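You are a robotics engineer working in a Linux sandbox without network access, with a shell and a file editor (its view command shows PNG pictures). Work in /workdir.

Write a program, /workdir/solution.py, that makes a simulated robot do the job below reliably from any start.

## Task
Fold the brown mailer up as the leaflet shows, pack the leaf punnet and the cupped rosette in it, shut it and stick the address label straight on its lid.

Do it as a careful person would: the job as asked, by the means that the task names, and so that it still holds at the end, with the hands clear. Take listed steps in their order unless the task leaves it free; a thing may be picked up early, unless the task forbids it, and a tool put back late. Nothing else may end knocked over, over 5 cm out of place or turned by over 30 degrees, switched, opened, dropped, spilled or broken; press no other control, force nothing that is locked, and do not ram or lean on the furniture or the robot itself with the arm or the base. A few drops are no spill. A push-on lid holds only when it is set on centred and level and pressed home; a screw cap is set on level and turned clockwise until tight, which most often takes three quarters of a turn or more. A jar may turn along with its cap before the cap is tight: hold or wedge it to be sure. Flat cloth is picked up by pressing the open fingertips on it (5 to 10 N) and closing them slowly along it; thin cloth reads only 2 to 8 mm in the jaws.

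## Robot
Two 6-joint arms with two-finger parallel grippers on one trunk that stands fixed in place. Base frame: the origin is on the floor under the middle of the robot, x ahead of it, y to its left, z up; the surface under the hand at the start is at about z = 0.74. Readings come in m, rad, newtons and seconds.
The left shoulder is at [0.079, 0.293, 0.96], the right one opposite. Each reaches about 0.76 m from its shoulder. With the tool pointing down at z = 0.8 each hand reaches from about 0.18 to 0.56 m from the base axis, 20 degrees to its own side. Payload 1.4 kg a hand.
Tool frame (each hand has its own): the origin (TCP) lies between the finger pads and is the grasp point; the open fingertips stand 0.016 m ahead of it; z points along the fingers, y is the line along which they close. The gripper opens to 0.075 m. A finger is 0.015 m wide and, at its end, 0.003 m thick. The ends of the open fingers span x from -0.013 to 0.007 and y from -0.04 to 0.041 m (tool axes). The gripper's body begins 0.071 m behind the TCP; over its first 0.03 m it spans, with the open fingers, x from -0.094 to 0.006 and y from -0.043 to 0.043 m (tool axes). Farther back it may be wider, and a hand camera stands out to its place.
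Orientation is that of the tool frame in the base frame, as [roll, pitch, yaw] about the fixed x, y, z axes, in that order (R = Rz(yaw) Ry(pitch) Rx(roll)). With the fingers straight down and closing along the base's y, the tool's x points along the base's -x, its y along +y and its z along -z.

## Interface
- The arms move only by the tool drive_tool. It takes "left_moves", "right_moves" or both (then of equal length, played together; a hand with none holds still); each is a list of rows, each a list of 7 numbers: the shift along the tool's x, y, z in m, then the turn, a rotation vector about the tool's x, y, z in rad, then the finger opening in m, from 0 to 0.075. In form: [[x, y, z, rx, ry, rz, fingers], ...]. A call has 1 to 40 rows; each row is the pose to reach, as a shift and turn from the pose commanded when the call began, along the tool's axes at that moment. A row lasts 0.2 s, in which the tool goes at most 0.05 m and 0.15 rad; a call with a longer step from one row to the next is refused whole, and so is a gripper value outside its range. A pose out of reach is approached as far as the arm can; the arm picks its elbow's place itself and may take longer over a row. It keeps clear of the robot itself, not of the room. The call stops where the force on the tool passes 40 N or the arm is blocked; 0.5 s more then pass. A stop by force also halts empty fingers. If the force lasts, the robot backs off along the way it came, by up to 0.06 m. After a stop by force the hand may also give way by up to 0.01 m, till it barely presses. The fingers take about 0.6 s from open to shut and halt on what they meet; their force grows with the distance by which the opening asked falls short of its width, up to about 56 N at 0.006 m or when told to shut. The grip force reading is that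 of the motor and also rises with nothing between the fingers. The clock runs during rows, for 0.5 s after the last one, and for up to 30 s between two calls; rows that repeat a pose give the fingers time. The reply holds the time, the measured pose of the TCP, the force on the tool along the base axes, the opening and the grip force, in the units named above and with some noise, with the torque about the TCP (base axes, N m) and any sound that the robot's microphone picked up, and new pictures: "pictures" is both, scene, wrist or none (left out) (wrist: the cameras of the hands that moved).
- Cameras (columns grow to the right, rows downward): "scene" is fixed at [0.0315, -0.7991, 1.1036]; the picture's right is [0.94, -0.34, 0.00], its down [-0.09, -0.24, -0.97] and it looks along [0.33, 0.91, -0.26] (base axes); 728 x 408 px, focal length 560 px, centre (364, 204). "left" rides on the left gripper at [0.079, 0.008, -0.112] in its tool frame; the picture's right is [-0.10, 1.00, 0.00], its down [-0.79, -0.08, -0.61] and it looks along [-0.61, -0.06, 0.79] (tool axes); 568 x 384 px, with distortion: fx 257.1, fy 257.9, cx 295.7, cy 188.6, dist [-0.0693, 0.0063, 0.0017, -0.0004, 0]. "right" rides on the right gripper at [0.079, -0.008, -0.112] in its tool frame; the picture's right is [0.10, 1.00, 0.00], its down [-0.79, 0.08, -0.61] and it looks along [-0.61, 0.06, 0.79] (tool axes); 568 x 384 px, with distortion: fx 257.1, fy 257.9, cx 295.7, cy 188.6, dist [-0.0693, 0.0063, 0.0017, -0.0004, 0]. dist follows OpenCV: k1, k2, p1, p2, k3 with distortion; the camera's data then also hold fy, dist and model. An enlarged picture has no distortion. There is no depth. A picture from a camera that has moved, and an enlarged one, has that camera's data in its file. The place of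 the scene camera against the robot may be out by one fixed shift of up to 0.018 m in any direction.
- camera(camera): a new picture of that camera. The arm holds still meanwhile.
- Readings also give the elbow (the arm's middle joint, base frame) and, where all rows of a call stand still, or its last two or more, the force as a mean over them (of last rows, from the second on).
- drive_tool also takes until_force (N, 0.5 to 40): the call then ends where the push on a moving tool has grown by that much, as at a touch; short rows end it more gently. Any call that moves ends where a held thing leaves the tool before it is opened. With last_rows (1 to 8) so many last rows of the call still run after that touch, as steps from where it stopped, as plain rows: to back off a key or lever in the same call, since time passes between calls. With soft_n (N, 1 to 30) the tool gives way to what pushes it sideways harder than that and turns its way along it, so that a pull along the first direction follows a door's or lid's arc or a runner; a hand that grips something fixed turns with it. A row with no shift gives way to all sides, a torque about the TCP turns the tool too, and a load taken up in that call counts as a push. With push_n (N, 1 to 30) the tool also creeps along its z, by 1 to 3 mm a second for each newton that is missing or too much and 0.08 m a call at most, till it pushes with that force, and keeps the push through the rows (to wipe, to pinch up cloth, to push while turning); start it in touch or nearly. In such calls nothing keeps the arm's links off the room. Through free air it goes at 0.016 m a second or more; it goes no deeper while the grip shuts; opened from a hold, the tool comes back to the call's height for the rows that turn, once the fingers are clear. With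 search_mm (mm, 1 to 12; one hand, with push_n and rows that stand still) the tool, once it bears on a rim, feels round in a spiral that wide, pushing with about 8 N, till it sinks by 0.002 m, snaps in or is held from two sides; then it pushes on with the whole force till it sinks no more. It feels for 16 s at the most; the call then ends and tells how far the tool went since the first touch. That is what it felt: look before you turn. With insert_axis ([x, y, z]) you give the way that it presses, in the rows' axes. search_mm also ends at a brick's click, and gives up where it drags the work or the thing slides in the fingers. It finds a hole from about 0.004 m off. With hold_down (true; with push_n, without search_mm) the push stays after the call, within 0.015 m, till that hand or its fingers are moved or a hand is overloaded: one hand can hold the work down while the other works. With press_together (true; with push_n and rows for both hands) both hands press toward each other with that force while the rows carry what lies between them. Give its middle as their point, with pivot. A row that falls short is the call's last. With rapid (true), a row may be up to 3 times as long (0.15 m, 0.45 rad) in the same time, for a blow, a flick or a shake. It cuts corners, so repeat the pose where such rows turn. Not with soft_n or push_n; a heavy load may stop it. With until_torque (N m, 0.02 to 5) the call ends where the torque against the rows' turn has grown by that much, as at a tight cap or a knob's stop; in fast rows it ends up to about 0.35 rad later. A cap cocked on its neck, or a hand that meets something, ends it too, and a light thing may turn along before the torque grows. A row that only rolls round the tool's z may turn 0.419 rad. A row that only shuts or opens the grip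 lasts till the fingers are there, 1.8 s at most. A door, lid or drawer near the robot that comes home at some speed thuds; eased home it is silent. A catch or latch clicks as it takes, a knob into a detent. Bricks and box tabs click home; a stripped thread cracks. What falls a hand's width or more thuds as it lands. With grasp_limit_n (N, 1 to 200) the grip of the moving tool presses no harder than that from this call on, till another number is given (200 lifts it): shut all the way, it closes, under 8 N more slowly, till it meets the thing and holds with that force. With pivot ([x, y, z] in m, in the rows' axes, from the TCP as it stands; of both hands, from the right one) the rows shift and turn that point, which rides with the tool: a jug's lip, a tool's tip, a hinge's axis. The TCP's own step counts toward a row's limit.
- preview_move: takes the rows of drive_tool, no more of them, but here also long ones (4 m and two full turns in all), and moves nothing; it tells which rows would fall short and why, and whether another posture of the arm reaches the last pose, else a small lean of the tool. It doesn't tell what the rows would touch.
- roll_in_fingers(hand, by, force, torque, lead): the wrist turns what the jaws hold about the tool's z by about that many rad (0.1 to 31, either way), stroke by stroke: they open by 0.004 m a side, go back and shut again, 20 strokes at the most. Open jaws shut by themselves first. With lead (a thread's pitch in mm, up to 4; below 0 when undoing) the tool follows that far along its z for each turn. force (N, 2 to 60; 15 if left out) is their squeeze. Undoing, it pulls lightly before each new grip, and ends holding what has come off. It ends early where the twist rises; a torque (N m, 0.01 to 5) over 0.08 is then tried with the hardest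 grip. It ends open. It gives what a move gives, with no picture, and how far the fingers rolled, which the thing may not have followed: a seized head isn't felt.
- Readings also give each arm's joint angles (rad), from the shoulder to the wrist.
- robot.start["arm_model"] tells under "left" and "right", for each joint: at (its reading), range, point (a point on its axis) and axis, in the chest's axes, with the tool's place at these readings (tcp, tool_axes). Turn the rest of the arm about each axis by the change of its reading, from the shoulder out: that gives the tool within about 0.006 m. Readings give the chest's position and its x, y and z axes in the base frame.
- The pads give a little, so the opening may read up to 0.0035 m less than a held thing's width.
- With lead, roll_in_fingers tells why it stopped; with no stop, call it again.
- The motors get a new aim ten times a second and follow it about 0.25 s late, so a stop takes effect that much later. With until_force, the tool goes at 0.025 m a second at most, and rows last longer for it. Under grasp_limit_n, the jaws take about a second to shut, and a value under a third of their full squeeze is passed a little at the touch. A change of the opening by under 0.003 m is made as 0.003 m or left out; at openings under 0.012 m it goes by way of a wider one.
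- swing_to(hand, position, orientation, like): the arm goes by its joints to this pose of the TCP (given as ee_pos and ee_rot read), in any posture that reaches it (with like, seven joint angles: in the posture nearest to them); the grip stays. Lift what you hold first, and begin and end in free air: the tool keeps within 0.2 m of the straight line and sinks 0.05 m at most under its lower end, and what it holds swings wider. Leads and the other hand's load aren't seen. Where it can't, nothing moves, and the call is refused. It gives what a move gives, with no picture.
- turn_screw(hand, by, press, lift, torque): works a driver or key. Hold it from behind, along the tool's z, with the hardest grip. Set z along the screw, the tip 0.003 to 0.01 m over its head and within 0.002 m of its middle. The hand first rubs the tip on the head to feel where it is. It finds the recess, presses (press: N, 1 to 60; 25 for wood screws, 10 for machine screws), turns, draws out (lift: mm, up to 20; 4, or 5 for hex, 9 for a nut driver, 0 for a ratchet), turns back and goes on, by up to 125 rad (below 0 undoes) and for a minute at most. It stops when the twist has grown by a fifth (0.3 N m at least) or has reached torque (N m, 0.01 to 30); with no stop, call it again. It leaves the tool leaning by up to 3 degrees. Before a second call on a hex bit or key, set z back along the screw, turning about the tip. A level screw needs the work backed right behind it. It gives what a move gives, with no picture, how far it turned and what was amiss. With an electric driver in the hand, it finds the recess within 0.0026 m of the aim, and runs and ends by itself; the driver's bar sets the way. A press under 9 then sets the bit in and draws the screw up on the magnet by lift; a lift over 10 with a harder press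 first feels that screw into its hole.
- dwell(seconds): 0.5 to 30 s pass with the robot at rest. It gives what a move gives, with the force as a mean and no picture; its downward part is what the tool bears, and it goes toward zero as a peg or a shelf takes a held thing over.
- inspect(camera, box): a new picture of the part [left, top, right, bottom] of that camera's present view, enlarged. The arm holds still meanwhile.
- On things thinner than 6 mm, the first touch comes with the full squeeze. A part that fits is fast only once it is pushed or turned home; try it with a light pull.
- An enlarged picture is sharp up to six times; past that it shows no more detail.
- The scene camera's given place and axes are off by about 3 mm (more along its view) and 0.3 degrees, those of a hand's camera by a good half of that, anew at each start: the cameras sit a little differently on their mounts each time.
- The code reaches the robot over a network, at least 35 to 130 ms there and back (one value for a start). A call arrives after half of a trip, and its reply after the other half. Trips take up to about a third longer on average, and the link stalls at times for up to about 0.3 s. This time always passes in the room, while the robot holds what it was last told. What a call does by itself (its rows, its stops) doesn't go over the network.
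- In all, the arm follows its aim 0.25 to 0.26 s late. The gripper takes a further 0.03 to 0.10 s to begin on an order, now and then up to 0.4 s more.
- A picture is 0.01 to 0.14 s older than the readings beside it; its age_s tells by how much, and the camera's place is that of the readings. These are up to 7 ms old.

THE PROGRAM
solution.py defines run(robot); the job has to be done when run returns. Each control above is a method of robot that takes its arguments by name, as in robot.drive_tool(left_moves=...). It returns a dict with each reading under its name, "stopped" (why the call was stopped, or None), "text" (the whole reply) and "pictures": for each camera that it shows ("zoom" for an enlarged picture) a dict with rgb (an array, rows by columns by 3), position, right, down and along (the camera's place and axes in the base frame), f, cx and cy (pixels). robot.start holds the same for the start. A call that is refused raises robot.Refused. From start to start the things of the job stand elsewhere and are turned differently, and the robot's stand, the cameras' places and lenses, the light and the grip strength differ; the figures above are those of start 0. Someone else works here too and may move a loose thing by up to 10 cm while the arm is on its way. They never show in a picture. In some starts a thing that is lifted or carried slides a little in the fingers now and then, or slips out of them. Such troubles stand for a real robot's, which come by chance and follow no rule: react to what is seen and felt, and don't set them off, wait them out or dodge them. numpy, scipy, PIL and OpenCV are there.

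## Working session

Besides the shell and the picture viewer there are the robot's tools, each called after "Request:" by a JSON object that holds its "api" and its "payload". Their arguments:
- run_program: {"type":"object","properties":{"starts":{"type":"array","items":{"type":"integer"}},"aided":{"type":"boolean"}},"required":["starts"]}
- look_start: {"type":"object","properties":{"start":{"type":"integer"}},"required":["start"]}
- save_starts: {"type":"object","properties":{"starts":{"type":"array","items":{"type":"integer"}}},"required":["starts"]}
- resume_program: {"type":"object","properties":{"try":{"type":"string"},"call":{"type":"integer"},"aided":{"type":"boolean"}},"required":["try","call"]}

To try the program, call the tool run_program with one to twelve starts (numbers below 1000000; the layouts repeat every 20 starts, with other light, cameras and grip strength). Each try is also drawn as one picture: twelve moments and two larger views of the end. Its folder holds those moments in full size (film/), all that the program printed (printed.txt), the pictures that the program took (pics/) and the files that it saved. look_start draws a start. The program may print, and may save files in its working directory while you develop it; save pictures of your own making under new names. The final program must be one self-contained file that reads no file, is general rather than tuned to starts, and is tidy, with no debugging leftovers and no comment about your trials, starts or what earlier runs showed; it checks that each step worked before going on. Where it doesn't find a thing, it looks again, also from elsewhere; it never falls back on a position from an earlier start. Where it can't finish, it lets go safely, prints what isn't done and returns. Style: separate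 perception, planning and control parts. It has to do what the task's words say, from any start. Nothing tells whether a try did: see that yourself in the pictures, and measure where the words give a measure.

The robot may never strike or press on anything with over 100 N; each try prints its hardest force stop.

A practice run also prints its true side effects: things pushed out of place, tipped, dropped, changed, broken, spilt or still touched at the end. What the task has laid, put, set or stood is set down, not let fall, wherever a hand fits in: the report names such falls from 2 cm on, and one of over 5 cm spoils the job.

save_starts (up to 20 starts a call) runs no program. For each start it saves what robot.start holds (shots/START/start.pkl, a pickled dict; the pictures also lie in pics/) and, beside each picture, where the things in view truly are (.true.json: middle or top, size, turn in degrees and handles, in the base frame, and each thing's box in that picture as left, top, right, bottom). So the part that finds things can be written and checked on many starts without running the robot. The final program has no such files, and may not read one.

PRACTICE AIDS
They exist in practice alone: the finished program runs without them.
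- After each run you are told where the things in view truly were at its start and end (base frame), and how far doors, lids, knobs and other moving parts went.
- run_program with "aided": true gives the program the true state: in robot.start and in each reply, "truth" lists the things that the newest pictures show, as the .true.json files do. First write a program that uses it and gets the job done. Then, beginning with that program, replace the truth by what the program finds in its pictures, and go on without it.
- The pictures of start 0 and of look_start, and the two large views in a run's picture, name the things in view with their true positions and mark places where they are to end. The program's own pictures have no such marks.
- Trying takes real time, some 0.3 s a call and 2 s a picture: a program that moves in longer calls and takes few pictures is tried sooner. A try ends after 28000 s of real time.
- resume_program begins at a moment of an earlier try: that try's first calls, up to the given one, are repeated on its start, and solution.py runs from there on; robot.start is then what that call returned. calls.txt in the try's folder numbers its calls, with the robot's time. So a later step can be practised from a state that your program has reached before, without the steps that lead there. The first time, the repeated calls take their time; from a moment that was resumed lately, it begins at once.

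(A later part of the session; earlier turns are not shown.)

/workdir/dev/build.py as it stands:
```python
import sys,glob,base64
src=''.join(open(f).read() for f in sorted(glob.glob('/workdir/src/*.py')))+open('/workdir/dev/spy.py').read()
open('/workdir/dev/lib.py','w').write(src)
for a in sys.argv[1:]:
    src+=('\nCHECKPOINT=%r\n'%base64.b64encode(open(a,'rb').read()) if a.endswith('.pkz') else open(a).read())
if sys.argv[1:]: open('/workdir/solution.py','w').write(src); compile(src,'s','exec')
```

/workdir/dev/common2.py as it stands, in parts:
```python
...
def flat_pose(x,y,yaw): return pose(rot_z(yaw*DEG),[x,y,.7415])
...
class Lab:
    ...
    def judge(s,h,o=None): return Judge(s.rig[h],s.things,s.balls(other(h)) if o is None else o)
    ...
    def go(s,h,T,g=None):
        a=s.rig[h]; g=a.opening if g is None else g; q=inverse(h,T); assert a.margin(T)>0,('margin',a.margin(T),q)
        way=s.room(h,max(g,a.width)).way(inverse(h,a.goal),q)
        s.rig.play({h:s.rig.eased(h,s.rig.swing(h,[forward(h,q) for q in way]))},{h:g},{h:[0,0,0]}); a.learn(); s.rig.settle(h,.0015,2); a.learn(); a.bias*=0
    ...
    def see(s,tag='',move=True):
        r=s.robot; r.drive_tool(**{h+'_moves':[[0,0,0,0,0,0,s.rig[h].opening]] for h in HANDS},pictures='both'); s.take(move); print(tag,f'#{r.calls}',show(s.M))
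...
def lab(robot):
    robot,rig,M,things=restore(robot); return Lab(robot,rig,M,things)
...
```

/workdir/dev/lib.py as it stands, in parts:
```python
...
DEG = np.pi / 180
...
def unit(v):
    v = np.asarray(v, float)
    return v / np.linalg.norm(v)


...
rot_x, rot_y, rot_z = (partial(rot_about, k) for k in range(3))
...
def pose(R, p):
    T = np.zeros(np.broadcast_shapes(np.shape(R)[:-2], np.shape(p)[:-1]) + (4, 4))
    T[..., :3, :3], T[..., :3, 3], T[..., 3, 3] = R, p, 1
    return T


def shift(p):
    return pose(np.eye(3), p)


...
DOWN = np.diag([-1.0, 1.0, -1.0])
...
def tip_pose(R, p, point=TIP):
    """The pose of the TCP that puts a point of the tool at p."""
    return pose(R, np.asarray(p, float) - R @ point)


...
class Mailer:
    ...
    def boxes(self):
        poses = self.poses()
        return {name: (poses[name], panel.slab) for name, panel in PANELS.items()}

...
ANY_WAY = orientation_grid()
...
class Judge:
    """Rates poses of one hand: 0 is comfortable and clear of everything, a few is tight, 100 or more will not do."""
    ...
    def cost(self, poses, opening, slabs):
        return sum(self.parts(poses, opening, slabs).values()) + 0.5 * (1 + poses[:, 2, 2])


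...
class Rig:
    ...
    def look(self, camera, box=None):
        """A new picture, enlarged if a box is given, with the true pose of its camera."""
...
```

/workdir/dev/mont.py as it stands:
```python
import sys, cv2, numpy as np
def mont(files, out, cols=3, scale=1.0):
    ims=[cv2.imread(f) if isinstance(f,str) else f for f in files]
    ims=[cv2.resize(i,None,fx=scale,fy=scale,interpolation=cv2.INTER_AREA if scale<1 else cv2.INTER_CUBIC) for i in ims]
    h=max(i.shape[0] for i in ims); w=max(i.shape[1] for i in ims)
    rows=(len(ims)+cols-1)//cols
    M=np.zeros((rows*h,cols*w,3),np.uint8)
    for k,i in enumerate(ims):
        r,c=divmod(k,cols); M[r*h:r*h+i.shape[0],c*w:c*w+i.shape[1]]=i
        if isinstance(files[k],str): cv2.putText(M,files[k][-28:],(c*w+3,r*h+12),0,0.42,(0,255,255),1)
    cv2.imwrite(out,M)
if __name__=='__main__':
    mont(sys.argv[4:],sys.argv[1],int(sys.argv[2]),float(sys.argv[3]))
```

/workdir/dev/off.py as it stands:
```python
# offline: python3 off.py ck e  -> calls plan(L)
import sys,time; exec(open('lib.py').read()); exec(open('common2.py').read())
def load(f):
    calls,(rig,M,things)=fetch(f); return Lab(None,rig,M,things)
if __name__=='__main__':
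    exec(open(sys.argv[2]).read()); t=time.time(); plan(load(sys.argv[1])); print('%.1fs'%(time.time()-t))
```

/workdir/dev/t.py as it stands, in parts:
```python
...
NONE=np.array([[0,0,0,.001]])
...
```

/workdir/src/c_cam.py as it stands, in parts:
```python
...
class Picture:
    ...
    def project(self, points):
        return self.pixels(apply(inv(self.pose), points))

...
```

View /workdir/runs/086_start1/film.png

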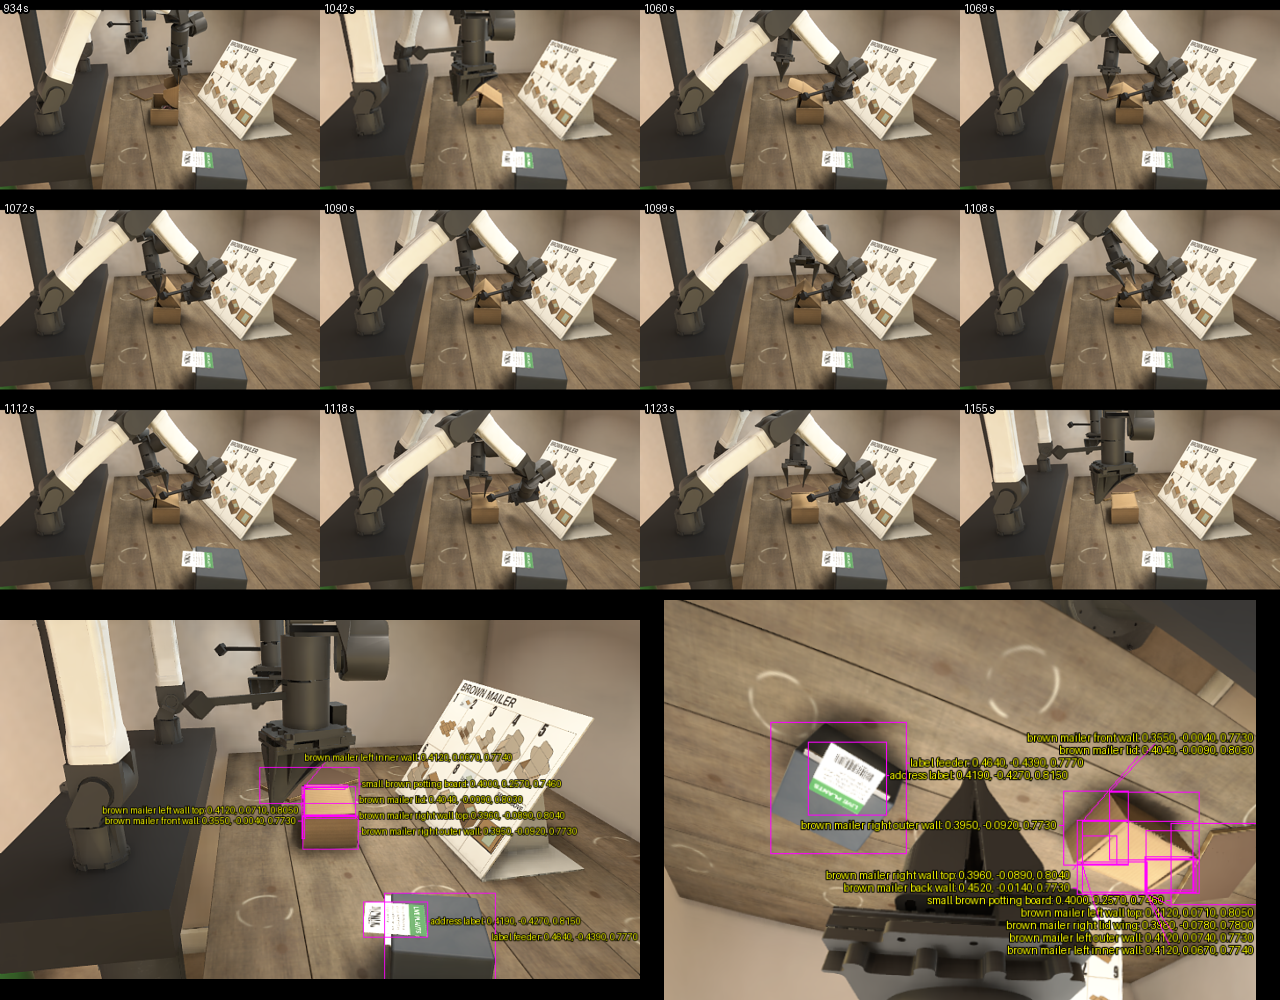

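```bash
cd /workdir/dev && cat > e43.py <<'E'
def run(robot):
    L=lab(robot); L.see('x'); h='right'
    def sv(n,p): cv2.imwrite(n+'.png',p.rgb[...,::-1].astype(np.uint8))
    sv('z_scene',L.rig.look('scene',[400,295,520,385]))
    F=pose(rot_z(-106*DEG),[.419,-.427,.815])
    def aim(h,target,cam):
        best=None
        for R in ANY_WAY:
            m=np.array([.079,.008*(1 if h=='left' else -1),-.112]); ax=unit([-.61,.06*(-1 if h=='left' else 1),.79])
            T=pose(R,cam-R@m); c=np.arccos(np.clip((R@ax)@unit(target-cam),-1,1))
            if c<.25:
                c=c*10+L.judge(h).cost(T[None],0,L.M.boxes())[0]
                if best is None or c<best[0]: best=c,T
        print(best[0]); return best[1]
    def zoom(n,h,t,r):
        p=L.rig.look(h); c=p.project(np.array([t]))[0]; sv(n,L.rig.look(h,[max(0,c[0]-r*1.3),max(0,c[1]-r),min(567,c[0]+r*1.3),min(383,c[1]+r)]))
    L.go(h,aim(h,F[:3,3],F[:3,3]+[-.07,0.02,.2]),0); zoom('z_top',h,F[:3,3],80)
    t=np.array([.67,-.04,.83]); L.go('left',aim('left',t,np.array([.45,.02,1.0])),0); zoom('z_leaf','left',t,110)
E
python3 build.py ../runs/086_start1/ck_parked.pkz common2.py e38.py e43.py; cat ../src/c_cam.py ../src/d_flat.py
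```

```text
# ======================================================================
# Perception: cameras
# ======================================================================

class Picture:
    """A picture with its lens and the pose of its camera in the base frame."""

    def __init__(self, data):
        self.rgb = np.asarray(data["rgb"])
        self.height, self.width = self.rgb.shape[:2]
        self.focal = np.array([data["f"], data.get("fy", data["f"])], float)
        self.centre = np.array([data["cx"], data["cy"]], float) - PIXEL_ORIGIN
        self.dist = None if data.get("dist") is None else np.asarray(data["dist"], float)
        U, _, V = np.linalg.svd(np.array([data["right"], data["down"], data["along"]], float).T)
        self.pose = pose(U @ V, data["position"])
        self.hand = None
        self.free = np.ones((self.height, self.width), np.float32)

    def pixels(self, points):
        """Where points given in the camera's frame appear."""
        depth = np.maximum(points[..., 2], 1e-3)
        x, y = points[..., 0] / depth, points[..., 1] / depth
        if self.dist is not None:
            k1, k2, p1, p2, k3 = self.dist
            r2 = np.minimum(x * x + y * y, 4.0)
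            gain = 1 + r2 * (k1 + r2 * (k2 + r2 * k3))
            x, y = (x * gain + 2 * p1 * x * y + p2 * (r2 + 2 * x * x),
                    y * gain + p1 * (r2 + 2 * y * y) + 2 * p2 * x * y)
        return self.centre + self.focal * np.stack([x, y], -1)

    def project(self, points):
        return self.pixels(apply(inv(self.pose), points))

    def rays(self, pixels):
        """Directions of sight in the base frame."""
        seen = (np.asarray(pixels, float) - self.centre) / self.focal
        x, y = seen[..., 0], seen[..., 1]
        if self.dist is not None:
            k1, k2, p1, p2, k3 = self.dist
            for _ in range(8):
                r2 = x * x + y * y
                gain = 1 + r2 * (k1 + r2 * (k2 + r2 * k3))
                x, y = ((seen[..., 0] - 2 * p1 * x * y - p2 * (r2 + 2 * x * x)) / gain,
                        (seen[..., 1] - p1 * (r2 + 2 * y * y) - 2 * p2 * x * y) / gain)
        return np.stack([x, y, np.ones_like(x)], -1) @ self.pose[:3, :3].T

    def on_level(self, pixels, z):
        rays = self.rays(pixels)
        return self.pose[:3, 3] + rays * ((z - self.pose[2, 3]) / rays[..., 2:3])

    def sees(self, points):
        """Which points, given in the camera's frame, fall on a free part of the picture."""
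        ahead = (points[..., 2] > 0.02) & (np.hypot(points[..., 0], points[..., 1]) < 1.7 * points[..., 2])
        return ahead & (sample(self.free, self.pixels(points), 0.0) > 0.99)

    def brightness(self, blur):
        return np.log(cv2.GaussianBlur(self.rgb.astype(np.float32).sum(2), (0, 0), blur) + 30)

    def level_view(self, image, z, corner, size, cell):
        """An image of this camera redrawn on a level plane (rows along x), and where it is valid."""
        i, j = np.meshgrid(np.arange(size[0]), np.arange(size[1]), indexing="ij")
        points = apply(inv(self.pose), np.stack([corner[0] + i * cell, corner[1] + j * cell, np.full(i.shape, z)], -1))
        return sample(image, self.pixels(points)), self.sees(points)


PIXEL_ORIGIN = 0.0


def sample(image, pixels, outside=None):
    """Values of an image at fractional pixels."""
    shape = pixels.shape[:-1]
    flat = np.clip(pixels.reshape(-1, 2), -1e4, 1e4).astype(np.float32)
    count = len(flat)
    if count == 0:
        return np.zeros(shape + image.shape[2:], image.dtype)
    flat = np.resize(flat, (-(-count // 512), 512, 2))
    border = cv2.BORDER_REPLICATE if outside is None else cv2.BORDER_CONSTANT
    values = cv2.remap(image, flat, None, cv2.INTER_LINEAR, borderMode=border, borderValue=outside or 0)
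    return values.reshape((-1,) + image.shape[2:])[:count].reshape(shape + image.shape[2:])


# ======================================================================
# Perception: the flat blank, and the calibration of the arms against it
# ======================================================================

BLANK_HALF = MM * np.array([
    (0, 265), (48, 265), (54, 263.7), (61.4, 258.6), (66.2, 251), (67.6, 245), (67.6, 208), (72.7, 208),
    (72.7, 201.4), (126.3, 182.1), (126.3, 155.8), (117.6, 144.1), (106, 131.8), (98.7, 125.7), (90.6, 120.7),
    (81, 117.1), (72.5, 116.4), (72.3, 112.9), (79.8, 112.9), (80.5, 110.2), (100.3, 109.3), (125.1, 94.6),
    (125.1, 56.9), (121.3, 53.3), (125, 50.6), (147.6, 50.6), (147.6, 46.5), (214.6, 43.7), (214.6, 10),
    (217, 5), (217, 0), (217, -5), (214.6, -10), (214.6, -43.7), (147.6, -46.5), (147.6, -50.6), (125, -50.6),
    (121.3, -53.3), (125.1, -56.9), (125.1, -94.6), (100.3, -109.3), (80.5, -110.2), (79.8, -112.9),
    (11.5, -112.9), (8, -104), (0, -101)])
SLOT = MM * np.array([(74, 11.3), (74, -11.3), (79.3, -11.3), (79.3, 11.3), (74, 11.3)])


def outline_samples(step=0.003):
    """Points along the upper edges of the flat blank, and their outward normals."""
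    points, normals = [], []
    for line in (BLANK_HALF, SLOT):
        for a, b in zip(line[:-1], line[1:]):
            length = np.linalg.norm(b - a)
            if length > 0.007:
                along = (b - a) / length
                for s in np.linspace(0.002, length - 0.002, max(2, int(length / step))):
                    for side in (1, -1):
                        points.append(np.r_[(a + s * along) * [side, 1], CARD / 2])
                        normals.append([-side * along[1], along[0], 0])
    return np.array(points), np.array(normals)


OUTLINE, OUTLINE_NORMALS = outline_samples()


def search_blank(picture, table, count=4):
    """Likely poses of the flat blank, best first, by matching its outline all over the table."""
    cell, corner, size = 0.004, (-0.1, -0.6), (240, 300)
    view, valid = picture.level_view(picture.brightness(1.0), table + CARD, corner, size, cell)
    valid = cv2.erode(valid.astype(np.uint8), np.ones((3, 3), np.uint8))
    slope = np.stack([cv2.Sobel(view, cv2.CV_32F, 0, 1), cv2.Sobel(view, cv2.CV_32F, 1, 0)], -1) / 4
    slope *= (valid / np.maximum(np.linalg.norm(slope, axis=2), 0.15))[..., None]
    slope = cv2.GaussianBlur(slope, (0, 0), 1.3)
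    reach, found = 72, []
    for yaw in np.arange(0, 360, 3) * DEG:
        R = rot_z(yaw)
        cells = np.round(OUTLINE @ R.T / cell).astype(int) + reach
        template = np.zeros((2 * reach + 1, 2 * reach + 1, 2), np.float32)
        np.add.at(template, (cells[:, 0], cells[:, 1]), -(OUTLINE_NORMALS @ R.T)[:, :2])
        score = cv2.matchTemplate(slope, template, cv2.TM_CCORR)
        i, j = np.unravel_index(score.argmax(), score.shape)
        found.append((score[i, j], yaw, [corner[0] + (i + reach) * cell, corner[1] + (j + reach) * cell]))
    best = []
    for _, yaw, xy in sorted(found, key=lambda f: -f[0]):
        if all(abs(wrap(yaw - other)) > 5 * DEG for other, _ in best):
            best.append((yaw, xy))
    return [pose(rot_z(yaw), [*xy, table + CARD / 2]) for yaw, xy in best[:count]]


class OutlineFit:
    """The pose of the flat blank in a camera's frame, fitted to the edges of its picture."""

    def __init__(self, picture, start, reaches):
        image = picture.brightness(0.7)
        self.pose = start
        for reach in reaches:
            points = apply(self.pose, OUTLINE)
            at = picture.pixels(points)
            along = picture.pixels(apply(self.pose, OUTLINE + np.cross(OUTLINE_NORMALS, Z) * MM)) - at
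            across = np.c_[-along[:, 1], along[:, 0]] / (np.linalg.norm(along, axis=1, keepdims=True) + 1e-9)
            outward = picture.pixels(apply(self.pose, OUTLINE + OUTLINE_NORMALS * MM)) - at
            across *= np.sign((outward * across).sum(1, keepdims=True))
            offset, fall = steepest_fall(image, at, across, reach)
            visible = picture.sees(points)
            usable = visible & (fall > 0.04)
            slopes = np.stack([((picture.pixels(apply(twist(1e-4 * e), points)) - at) * across).sum(1) / 1e-4
                               for e in np.eye(6)], 1)
            step = np.zeros(6)
            for _ in range(5):
                weight = usable / (1 + ((offset - slopes @ step) / (0.2 * reach + 0.1)) ** 2)
                self.information = slopes.T @ (slopes * weight[:, None]) + np.diag([1e4] * 3 + [1e2] * 3)
                step = np.linalg.solve(self.information, slopes.T @ (weight * offset))
            self.pose = twist(step) @ self.pose
        self.matched = int((usable & (np.abs(offset - slopes @ step) < 1)).sum())
        self.share = self.matched / max(int(visible.sum()), 1)
        self.good = self.matched > 70 and self.share > 0.62


def steepest_fall(image, at, across, reach):
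    """Offset and size of the steepest fall in brightness along short lines through the given pixels."""
    steps = np.arange(-reach - 1, reach + 1.01, 0.5)
    profile = sample(image, at[:, None] + steps[None, :, None] * across[:, None])
    fall = profile[:, :-4] - profile[:, 4:]
    k, rows = np.clip(fall.argmax(1), 1, fall.shape[1] - 2), np.arange(len(at))
    a, b, c = fall[rows, k - 1], fall[rows, k], fall[rows, k + 1]
    return steps[k + 2] + 0.5 * np.clip(0.5 * (a - c) / np.minimum(a - 2 * b + c, -1e-6), -1, 1), b


def fit_blank(picture, guess, doubt):
    """Fit the blank near a guessed pose, when the camera's aim may be out by the angle `doubt`."""
    start = inv(picture.pose) @ guess
    if doubt > 0:
        image, best = picture.brightness(2.5), -np.inf
        points = apply(start, OUTLINE[::3])
        beside = apply(start, (OUTLINE + OUTLINE_NORMALS * MM)[::3])
        span = np.arange(-doubt, doubt + 1e-6, 0.8 * DEG)
        for roll in span[::2]:
            turns = [from_rotvec([a, b, roll]) for a in span for b in span]
            turned = points @ np.transpose(turns, (0, 2, 1))
            at = picture.pixels(turned)
            out = picture.pixels(beside @ np.transpose(turns, (0, 2, 1))) - at
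            out *= 4 / (np.linalg.norm(out, axis=-1, keepdims=True) + 1e-9)
            fall = np.clip(sample(image, at - out) - sample(image, at + out), -0.1, 0.2)
            score = (fall * picture.sees(turned)).sum(1)
            if score.max() > best:
                best, turn = score.max(), turns[score.argmax()]
        start = pose(turn, np.zeros(3)) @ start
    return OutlineFit(picture, start, (12, 10, 8, 6, 5, 4, 3, 3, 2, 2))


class Calibration:
    """How a hand truly lies, given its motors' readings."""

    PRIOR = np.r_[np.zeros(6), np.array([0.15, 0.11, 0.05, 0.09, 0.1, 0.06]) * DEG, 0.07 * DEG, 0.04 * DEG,
                  0.7 * DEG, np.zeros(6)]
    SPREAD = np.r_[np.full(6, 3 * DEG), np.full(6, 0.06 * DEG), 0.05 * DEG, 0.05 * DEG, 0.3 * DEG,
                   np.full(3, 1.2 * MM), np.full(3, 0.15 * DEG)]

    def __init__(self, hand, values=None):
        self.hand = hand
        self.values = self.PRIOR.copy() if values is None else values
        self.mount_error = twist(self.values[15:21])

    @property
    def sag(self):
        return np.r_[self.values[12], self.values[12:15], self.values[14], self.values[14]]

    def error(self, q, sense, weight=None):
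        """True minus read joint angles: offsets, play against the last motion, and sag."""
        weight = gravity_torque(self.hand, q) if weight is None else weight
        return self.values[:6] - self.values[6:12] * sense + self.sag * weight

    def tool(self, q, sense, weight=None):
        return forward(self.hand, q + self.error(q, sense, weight))


def calibrate(sightings, blank, table):
    """Fit both arms' calibrations and the pose of the flat blank to (picture, outline fit) pairs."""
    size = len(Calibration.PRIOR)
    floor = np.diag([0.3 * MM] * 3 + [0.06 * DEG] * 3) ** 2
    whiten = [np.linalg.inv(np.linalg.cholesky(np.linalg.inv(fit.information) + floor)) for _, fit in sightings]
    weights = [gravity_torque(p.hand, p.joints) for p, _ in sightings]

    def unpack(x):
        arms = {h: Calibration(h, Calibration.PRIOR + Calibration.SPREAD * x[k * size:(k + 1) * size])
                for k, h in enumerate(HANDS)}
        moved = pose(rot_z(0.1 * x[-1]) @ blank[:3, :3], [*(blank[:2, 3] + 0.05 * x[-4:-2]), table + CARD / 2 + 2 * MM * x[-2]])
        return arms, moved

    def residuals(x):
        arms, moved = unpack(x)
        out = [x]
        for (p, fit), W, weight in zip(sightings, whiten, weights):
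            camera = arms[p.hand].tool(p.joints, p.sense, weight) @ arms[p.hand].mount_error @ p.mount
            r = W @ untwist(inv(camera) @ moved @ inv(fit.pose))
            out.append(r / (1 + r @ r / 40) ** 0.25)
        return np.concatenate(out)

    return unpack(least_squares(residuals, np.zeros(2 * size + 4), max_nfev=15).x)
```

Request:
{"api": "resume_program", "payload": {"try": "086_start1", "call": 484, "aided": true}}

```text
start 1: the program ran to its end; ended at 1169 s after 11 calls; force stops 0; side effects: none; picture: runs/087_start1/film.png
truly, at the start (base frame, m): brown mailer middle [0.282, -0.097, 0.741], turned -84.0 degrees; leaf punnet middle [0.357, 0.23, 0.76], turned -59.0 degrees; brown mailer inside top [0.286, -0.096, 0.743], turned -84.0 degrees; cupped rosette middle [0.442, 0.282, 0.763], turned -59.0 degrees; address label middle [0.419, -0.427, 0.815], turned -106.0 degrees; brown mailer right back ear middle [0.371, -0.189, 0.741], turned to 0.0 degrees (shut 90.0, open 0.0); brown mailer right outer wall middle [0.294, -0.211, 0.741], turned to -0.0 degrees (shut 90.0, open 0.0); brown mailer left inner wall middle [0.264, 0.086, 0.741], turned to -0.0 degrees (shut 90.0, open 0.0); brown mailer right wall top middle [0.298, -0.246, 0.741], turned to -0.0 degrees (shut 90.0, open 0.0); brown mailer left wall top middle [0.267, 0.052, 0.741], turned to -0.0 degrees (shut 90.0, open 0.0); brown mailer back wall middle [0.363, -0.088, 0.741], turned to -0.0 degrees (shut 90.0, open 0.0); brown mailer right inner wall middle [0.301, -0.28, 0.741], turned to -0.0 degrees (shut 90.0, open 0.0); brown mailer right lid wing middle [0.45, -0.175, 0.741], turned to 0.0 degrees (shut 90.0, open 0.0); brown mailer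 left outer wall middle [0.271, 0.018, 0.741], turned to -0.0 degrees (shut 90.0, open 0.0); brown mailer left back ear middle [0.351, 0.012, 0.741], turned to 0.0 degrees (shut 90.0, open 0.0); brown mailer right front ear middle [0.214, -0.206, 0.741], turned to -0.0 degrees (shut 90.0, open 0.0)
truly, at the end (base frame, m): address label middle [0.419, -0.427, 0.815], turned -106.0 degrees; label feeder middle [0.464, -0.439, 0.777], turned -106.0 degrees; mailer leaflet middle [0.705, -0.034, 0.873], turned -87.0 degrees; brown mailer back wall middle [0.452, -0.014, 0.773], turned to 91.2 degrees (shut 90.0, open 0.0); brown mailer lid middle [0.404, -0.009, 0.803], turned to 91.0 degrees (shut 90.0, open 0.0); brown mailer left wall top middle [0.412, 0.071, 0.805], turned to 88.5 degrees (shut 90.0, open 0.0); brown mailer right wall top middle [0.396, -0.089, 0.804], turned to 94.2 degrees (shut 90.0, open 0.0); brown mailer left inner wall middle [0.412, 0.067, 0.774], turned to 90.9 degrees (shut 90.0, open 0.0); brown mailer left outer wall middle [0.412, 0.074, 0.773], turned to 89.6 degrees (shut 90.0, open 0.0); brown mailer right outer wall middle [0.395, -0.092, 0.773], turned to 89.6 degrees (shut 90.0, open 0.0); brown mailer front wall middle [0.355, -0.004, 0.773], turned to 89.2 degrees (shut 90.0, open 0.0); small brown potting board middle [0.4, 0.257, 0.746], turned -59.0 degrees
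truly, parts that move: brown mailer right back ear turns from 90 (shut) to 0 (open) degrees: 0 at the start, 0 to 0 on the way, 0 at the end; brown mailer right outer wall turns from 90 (shut) to 0 (open) degrees: -0 at the start, -0 to 89.6 on the way, 89.6 at the end; brown mailer left inner wall turns from 90 (shut) to 0 (open) degrees: -0 at the start, -0 to 90.9 on the way, 90.9 at the end; brown mailer right wall top turns from 90 (shut) to 0 (open) degrees: -0 at the start, -0 to 94.2 on the way, 94.2 at the end; brown mailer left wall top turns from 90 (shut) to 0 (open) degrees: -0 at the start, -0 to 88.5 on the way, 88.5 at the end; brown mailer back wall turns from 90 (shut) to 0 (open) degrees: -0 at the start, -0 to 91.2 on the way, 91.2 at the end; brown mailer right inner wall turns from 90 (shut) to 0 (open) degrees: -0 at the start, -0 to 85.2 on the way, 85.2 at the end; brown mailer right lid wing turns from 90 (shut) to 0 (open) degrees: 0 at the start, 0 to 96.5 on the way, 95.7 at the end
x #485 F=89 B=91 L=91 T=89 lw=92 rw=96 (404 -9 0 -95.8)
0.6053964175689232
0.928149938126503
```

```bash
cd /workdir && python3 dev/mont.py /tmp/m.png 2 0.9 runs/087_start1/z_scene.png runs/087_start1/z_top.png runs/087_start1/z_leaf.png && python3 -c "
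import cv2;print(cv2.imread('/tmp/m.png').shape,cv2.imread('/workdir/runs/087_start1/z_leaf.png').shape)"
```

```text
(734, 1310, 3) (383, 568, 3)
```

View /tmp/m.png

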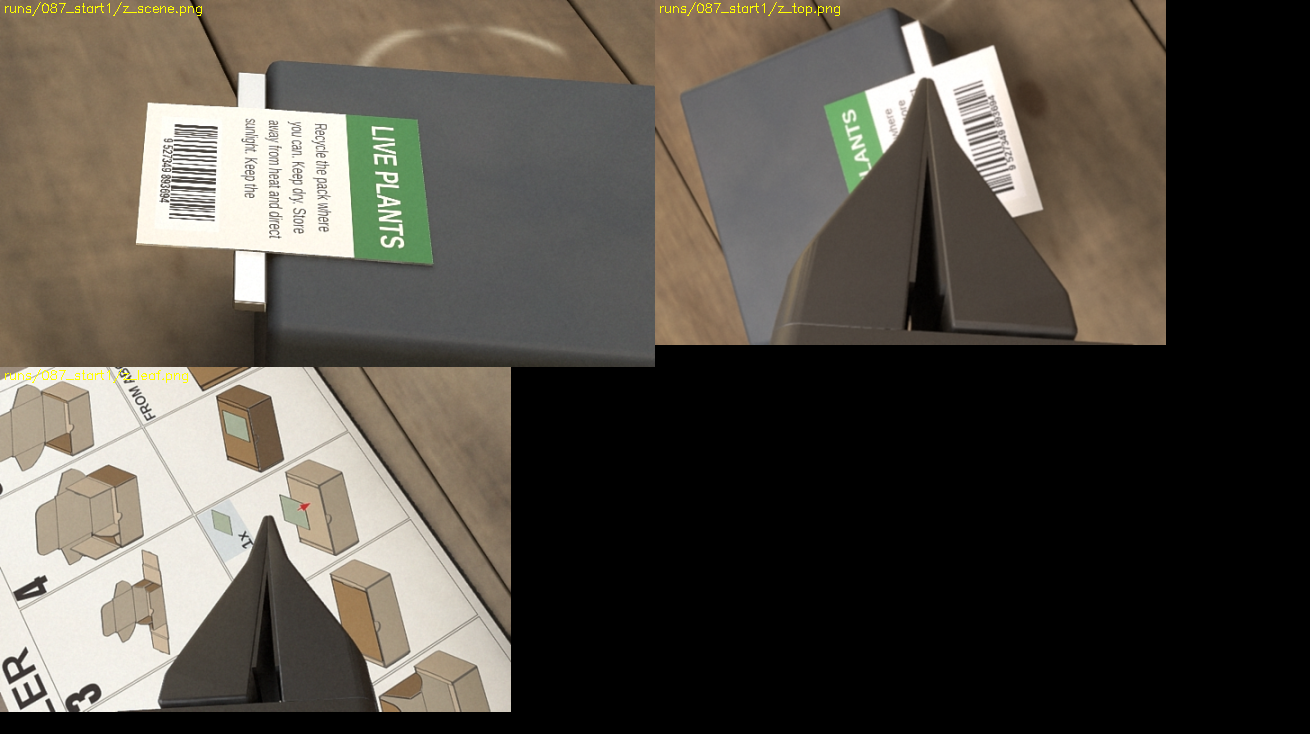

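```bash
cd /workdir/dev && cat > e44.py <<'E'
def sv(n,p): cv2.imwrite(n+'.png',p.rgb[...,::-1].astype(np.uint8))
def zoom(L,n,h,t,r):
    p=L.rig.look(h); c=p.project(np.array([t]))[0]; sv(n,L.rig.look(h,[max(0,c[0]-r*1.5),max(0,c[1]-r),min(p.width-1,c[0]+r*1.5),min(p.height-1,c[1]+r)]))
def grips(): return [(lam,f,tip_pose(rot_x(lam*DEG)@rot_z(f*np.pi/2)@DOWN,[0,-.024,0])) for lam in (35,40,45,50,55,60,65) for f in(1,-1)]
def plan(L):
    import json
    for s in range(20):
        t=[t for t in json.load(open(f'../shots/{s}/pics/000_scene.true.json'))['things'] if t['name']=='address label']
        if not t: print(s,'none'); continue
        t=t[0]; F=pose(rot_z(t['yaw']*DEG),t['centre']); J=Judge(L.rig['right'],{},NONE)
        print(s,t['centre'][:2],t['yaw'],[(l,f,int(J.cost((F@G)[None],.03,{})[0])) for l,f,G in grips() if J.cost((F@G)[None],.03,{})[0]<4])
    for x in(.38,.42):
      for yaw in(-105,-90,-75):
        F=flat_pose(x,-.02,yaw)@shift([.025,0,.07]); print(x,yaw,[(l,f,int(J.cost((F@G)[None],.03,{})[0])) for l,f,G in grips() if J.cost((F@G)[None],.03,{})[0]<4])
E
cat e38.py e44.py > t.py && python3 off.py ../runs/086_start1/ck_parked.pkz t.py
```

```text
0 [0.339, -0.344] -90.0 []
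1 [0.419, -0.427] -106.0 [(35, 1, 0), (40, 1, 0), (45, 1, 0), (50, 1, 0), (55, 1, 0), (60, 1, 0), (65, 1, 1)]
2 [0.473, -0.264] -121.0 [(35, 1, 0), (40, 1, 0), (45, 1, 0), (50, 1, 0), (55, 1, 0), (60, 1, 0), (65, 1, 0)]
3 [0.467, -0.353] -100.0 [(35, 1, 0), (40, 1, 0), (45, 1, 0), (50, 1, 0), (55, 1, 0), (60, 1, 0), (65, 1, 0)]
4 [0.345, -0.481] -77.0 []
5 [0.351, -0.38] -96.0 []
6 [0.333, -0.387] -119.0 []
7 [0.309, -0.474] -103.0 []
8 [0.374, -0.317] -90.0 [(35, 1, 0), (40, 1, 0), (45, 1, 2)]
9 [0.33, -0.34] -124.0 []
10 [0.415, -0.343] -94.0 [(35, 1, 0), (40, 1, 0), (45, 1, 0), (50, 1, 0), (55, 1, 0), (60, 1, 2), (65, 1, 3)]
11 [0.363, -0.184] -120.0 [(35, 1, 0), (35, -1, 0), (40, 1, 0), (40, -1, 0), (45, 1, 0), (45, -1, 0), (50, 1, 0), (50, -1, 1), (55, 1, 0), (60, 1, 0), (65, 1, 0)]
12 [0.343, -0.409] -71.0 []
13 [0.445, -0.249] -119.0 [(35, 1, 0), (40, 1, 0), (45, 1, 0), (50, 1, 0), (55, 1, 0), (60, 1, 0), (65, 1, 0)]
14 [0.33, -0.283] -123.0 []
15 [0.427, -0.359] -126.0 [(35, 1, 0), (40, 1, 0), (45, 1, 0), (50, 1, 0), (55, 1, 0), (60, 1, 0), (65, 1, 0)]
16 [0.336, -0.424] -81.0 []
17 [0.436, -0.326] -116.0 [(35, 1, 0), (40, 1, 0), (45, 1, 0), (50, 1, 0), (55, 1, 0), (60, 1, 0), (65, 1, 0)]
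18 [0.303, -0.256] -101.0 []
19 [0.412, -0.417] -115.0 [(35, 1, 0), (40, 1, 0), (45, 1, 0), (50, 1, 0), (55, 1, 0), (60, 1, 1), (65, 1, 2)]
0.38 -105 [(35, 1, 0), (35, -1, 0), (40, 1, 0), (40, -1, 0), (45, 1, 0), (45, -1, 0), (50, 1, 1), (55, 1, 2), (60, 1, 2), (65, 1, 2)]
0.38 -90 [(35, 1, 0), (40, 1, 0), (45, 1, 0), (50, 1, 1), (55, 1, 1), (60, 1, 1), (65, 1, 1)]
0.38 -75 [(35, 1, 0), (40, 1, 0), (45, 1, 0), (50, 1, 0), (55, 1, 0), (60, 1, 0), (65, 1, 0)]
0.42 -105 [(35, 1, 0), (35, -1, 2), (40, 1, 0), (40, -1, 2), (45, 1, 0), (45, -1, 2), (50, 1, 0), (50, -1, 2), (55, 1, 0), (55, -1, 2), (60, 1, 0), (60, -1, 3), (65, 1, 0)]
0.42 -90 [(35, 1, 0), (40, 1, 0), (45, 1, 0), (50, 1, 0), (55, 1, 0), (60, 1, 0), (65, 1, 0)]
0.42 -75 [(35, 1, 0), (40, 1, 0), (45, 1, 0), (50, 1, 0), (55, 1, 0), (60, 1, 0), (65, 1, 0)]
0.2s
```

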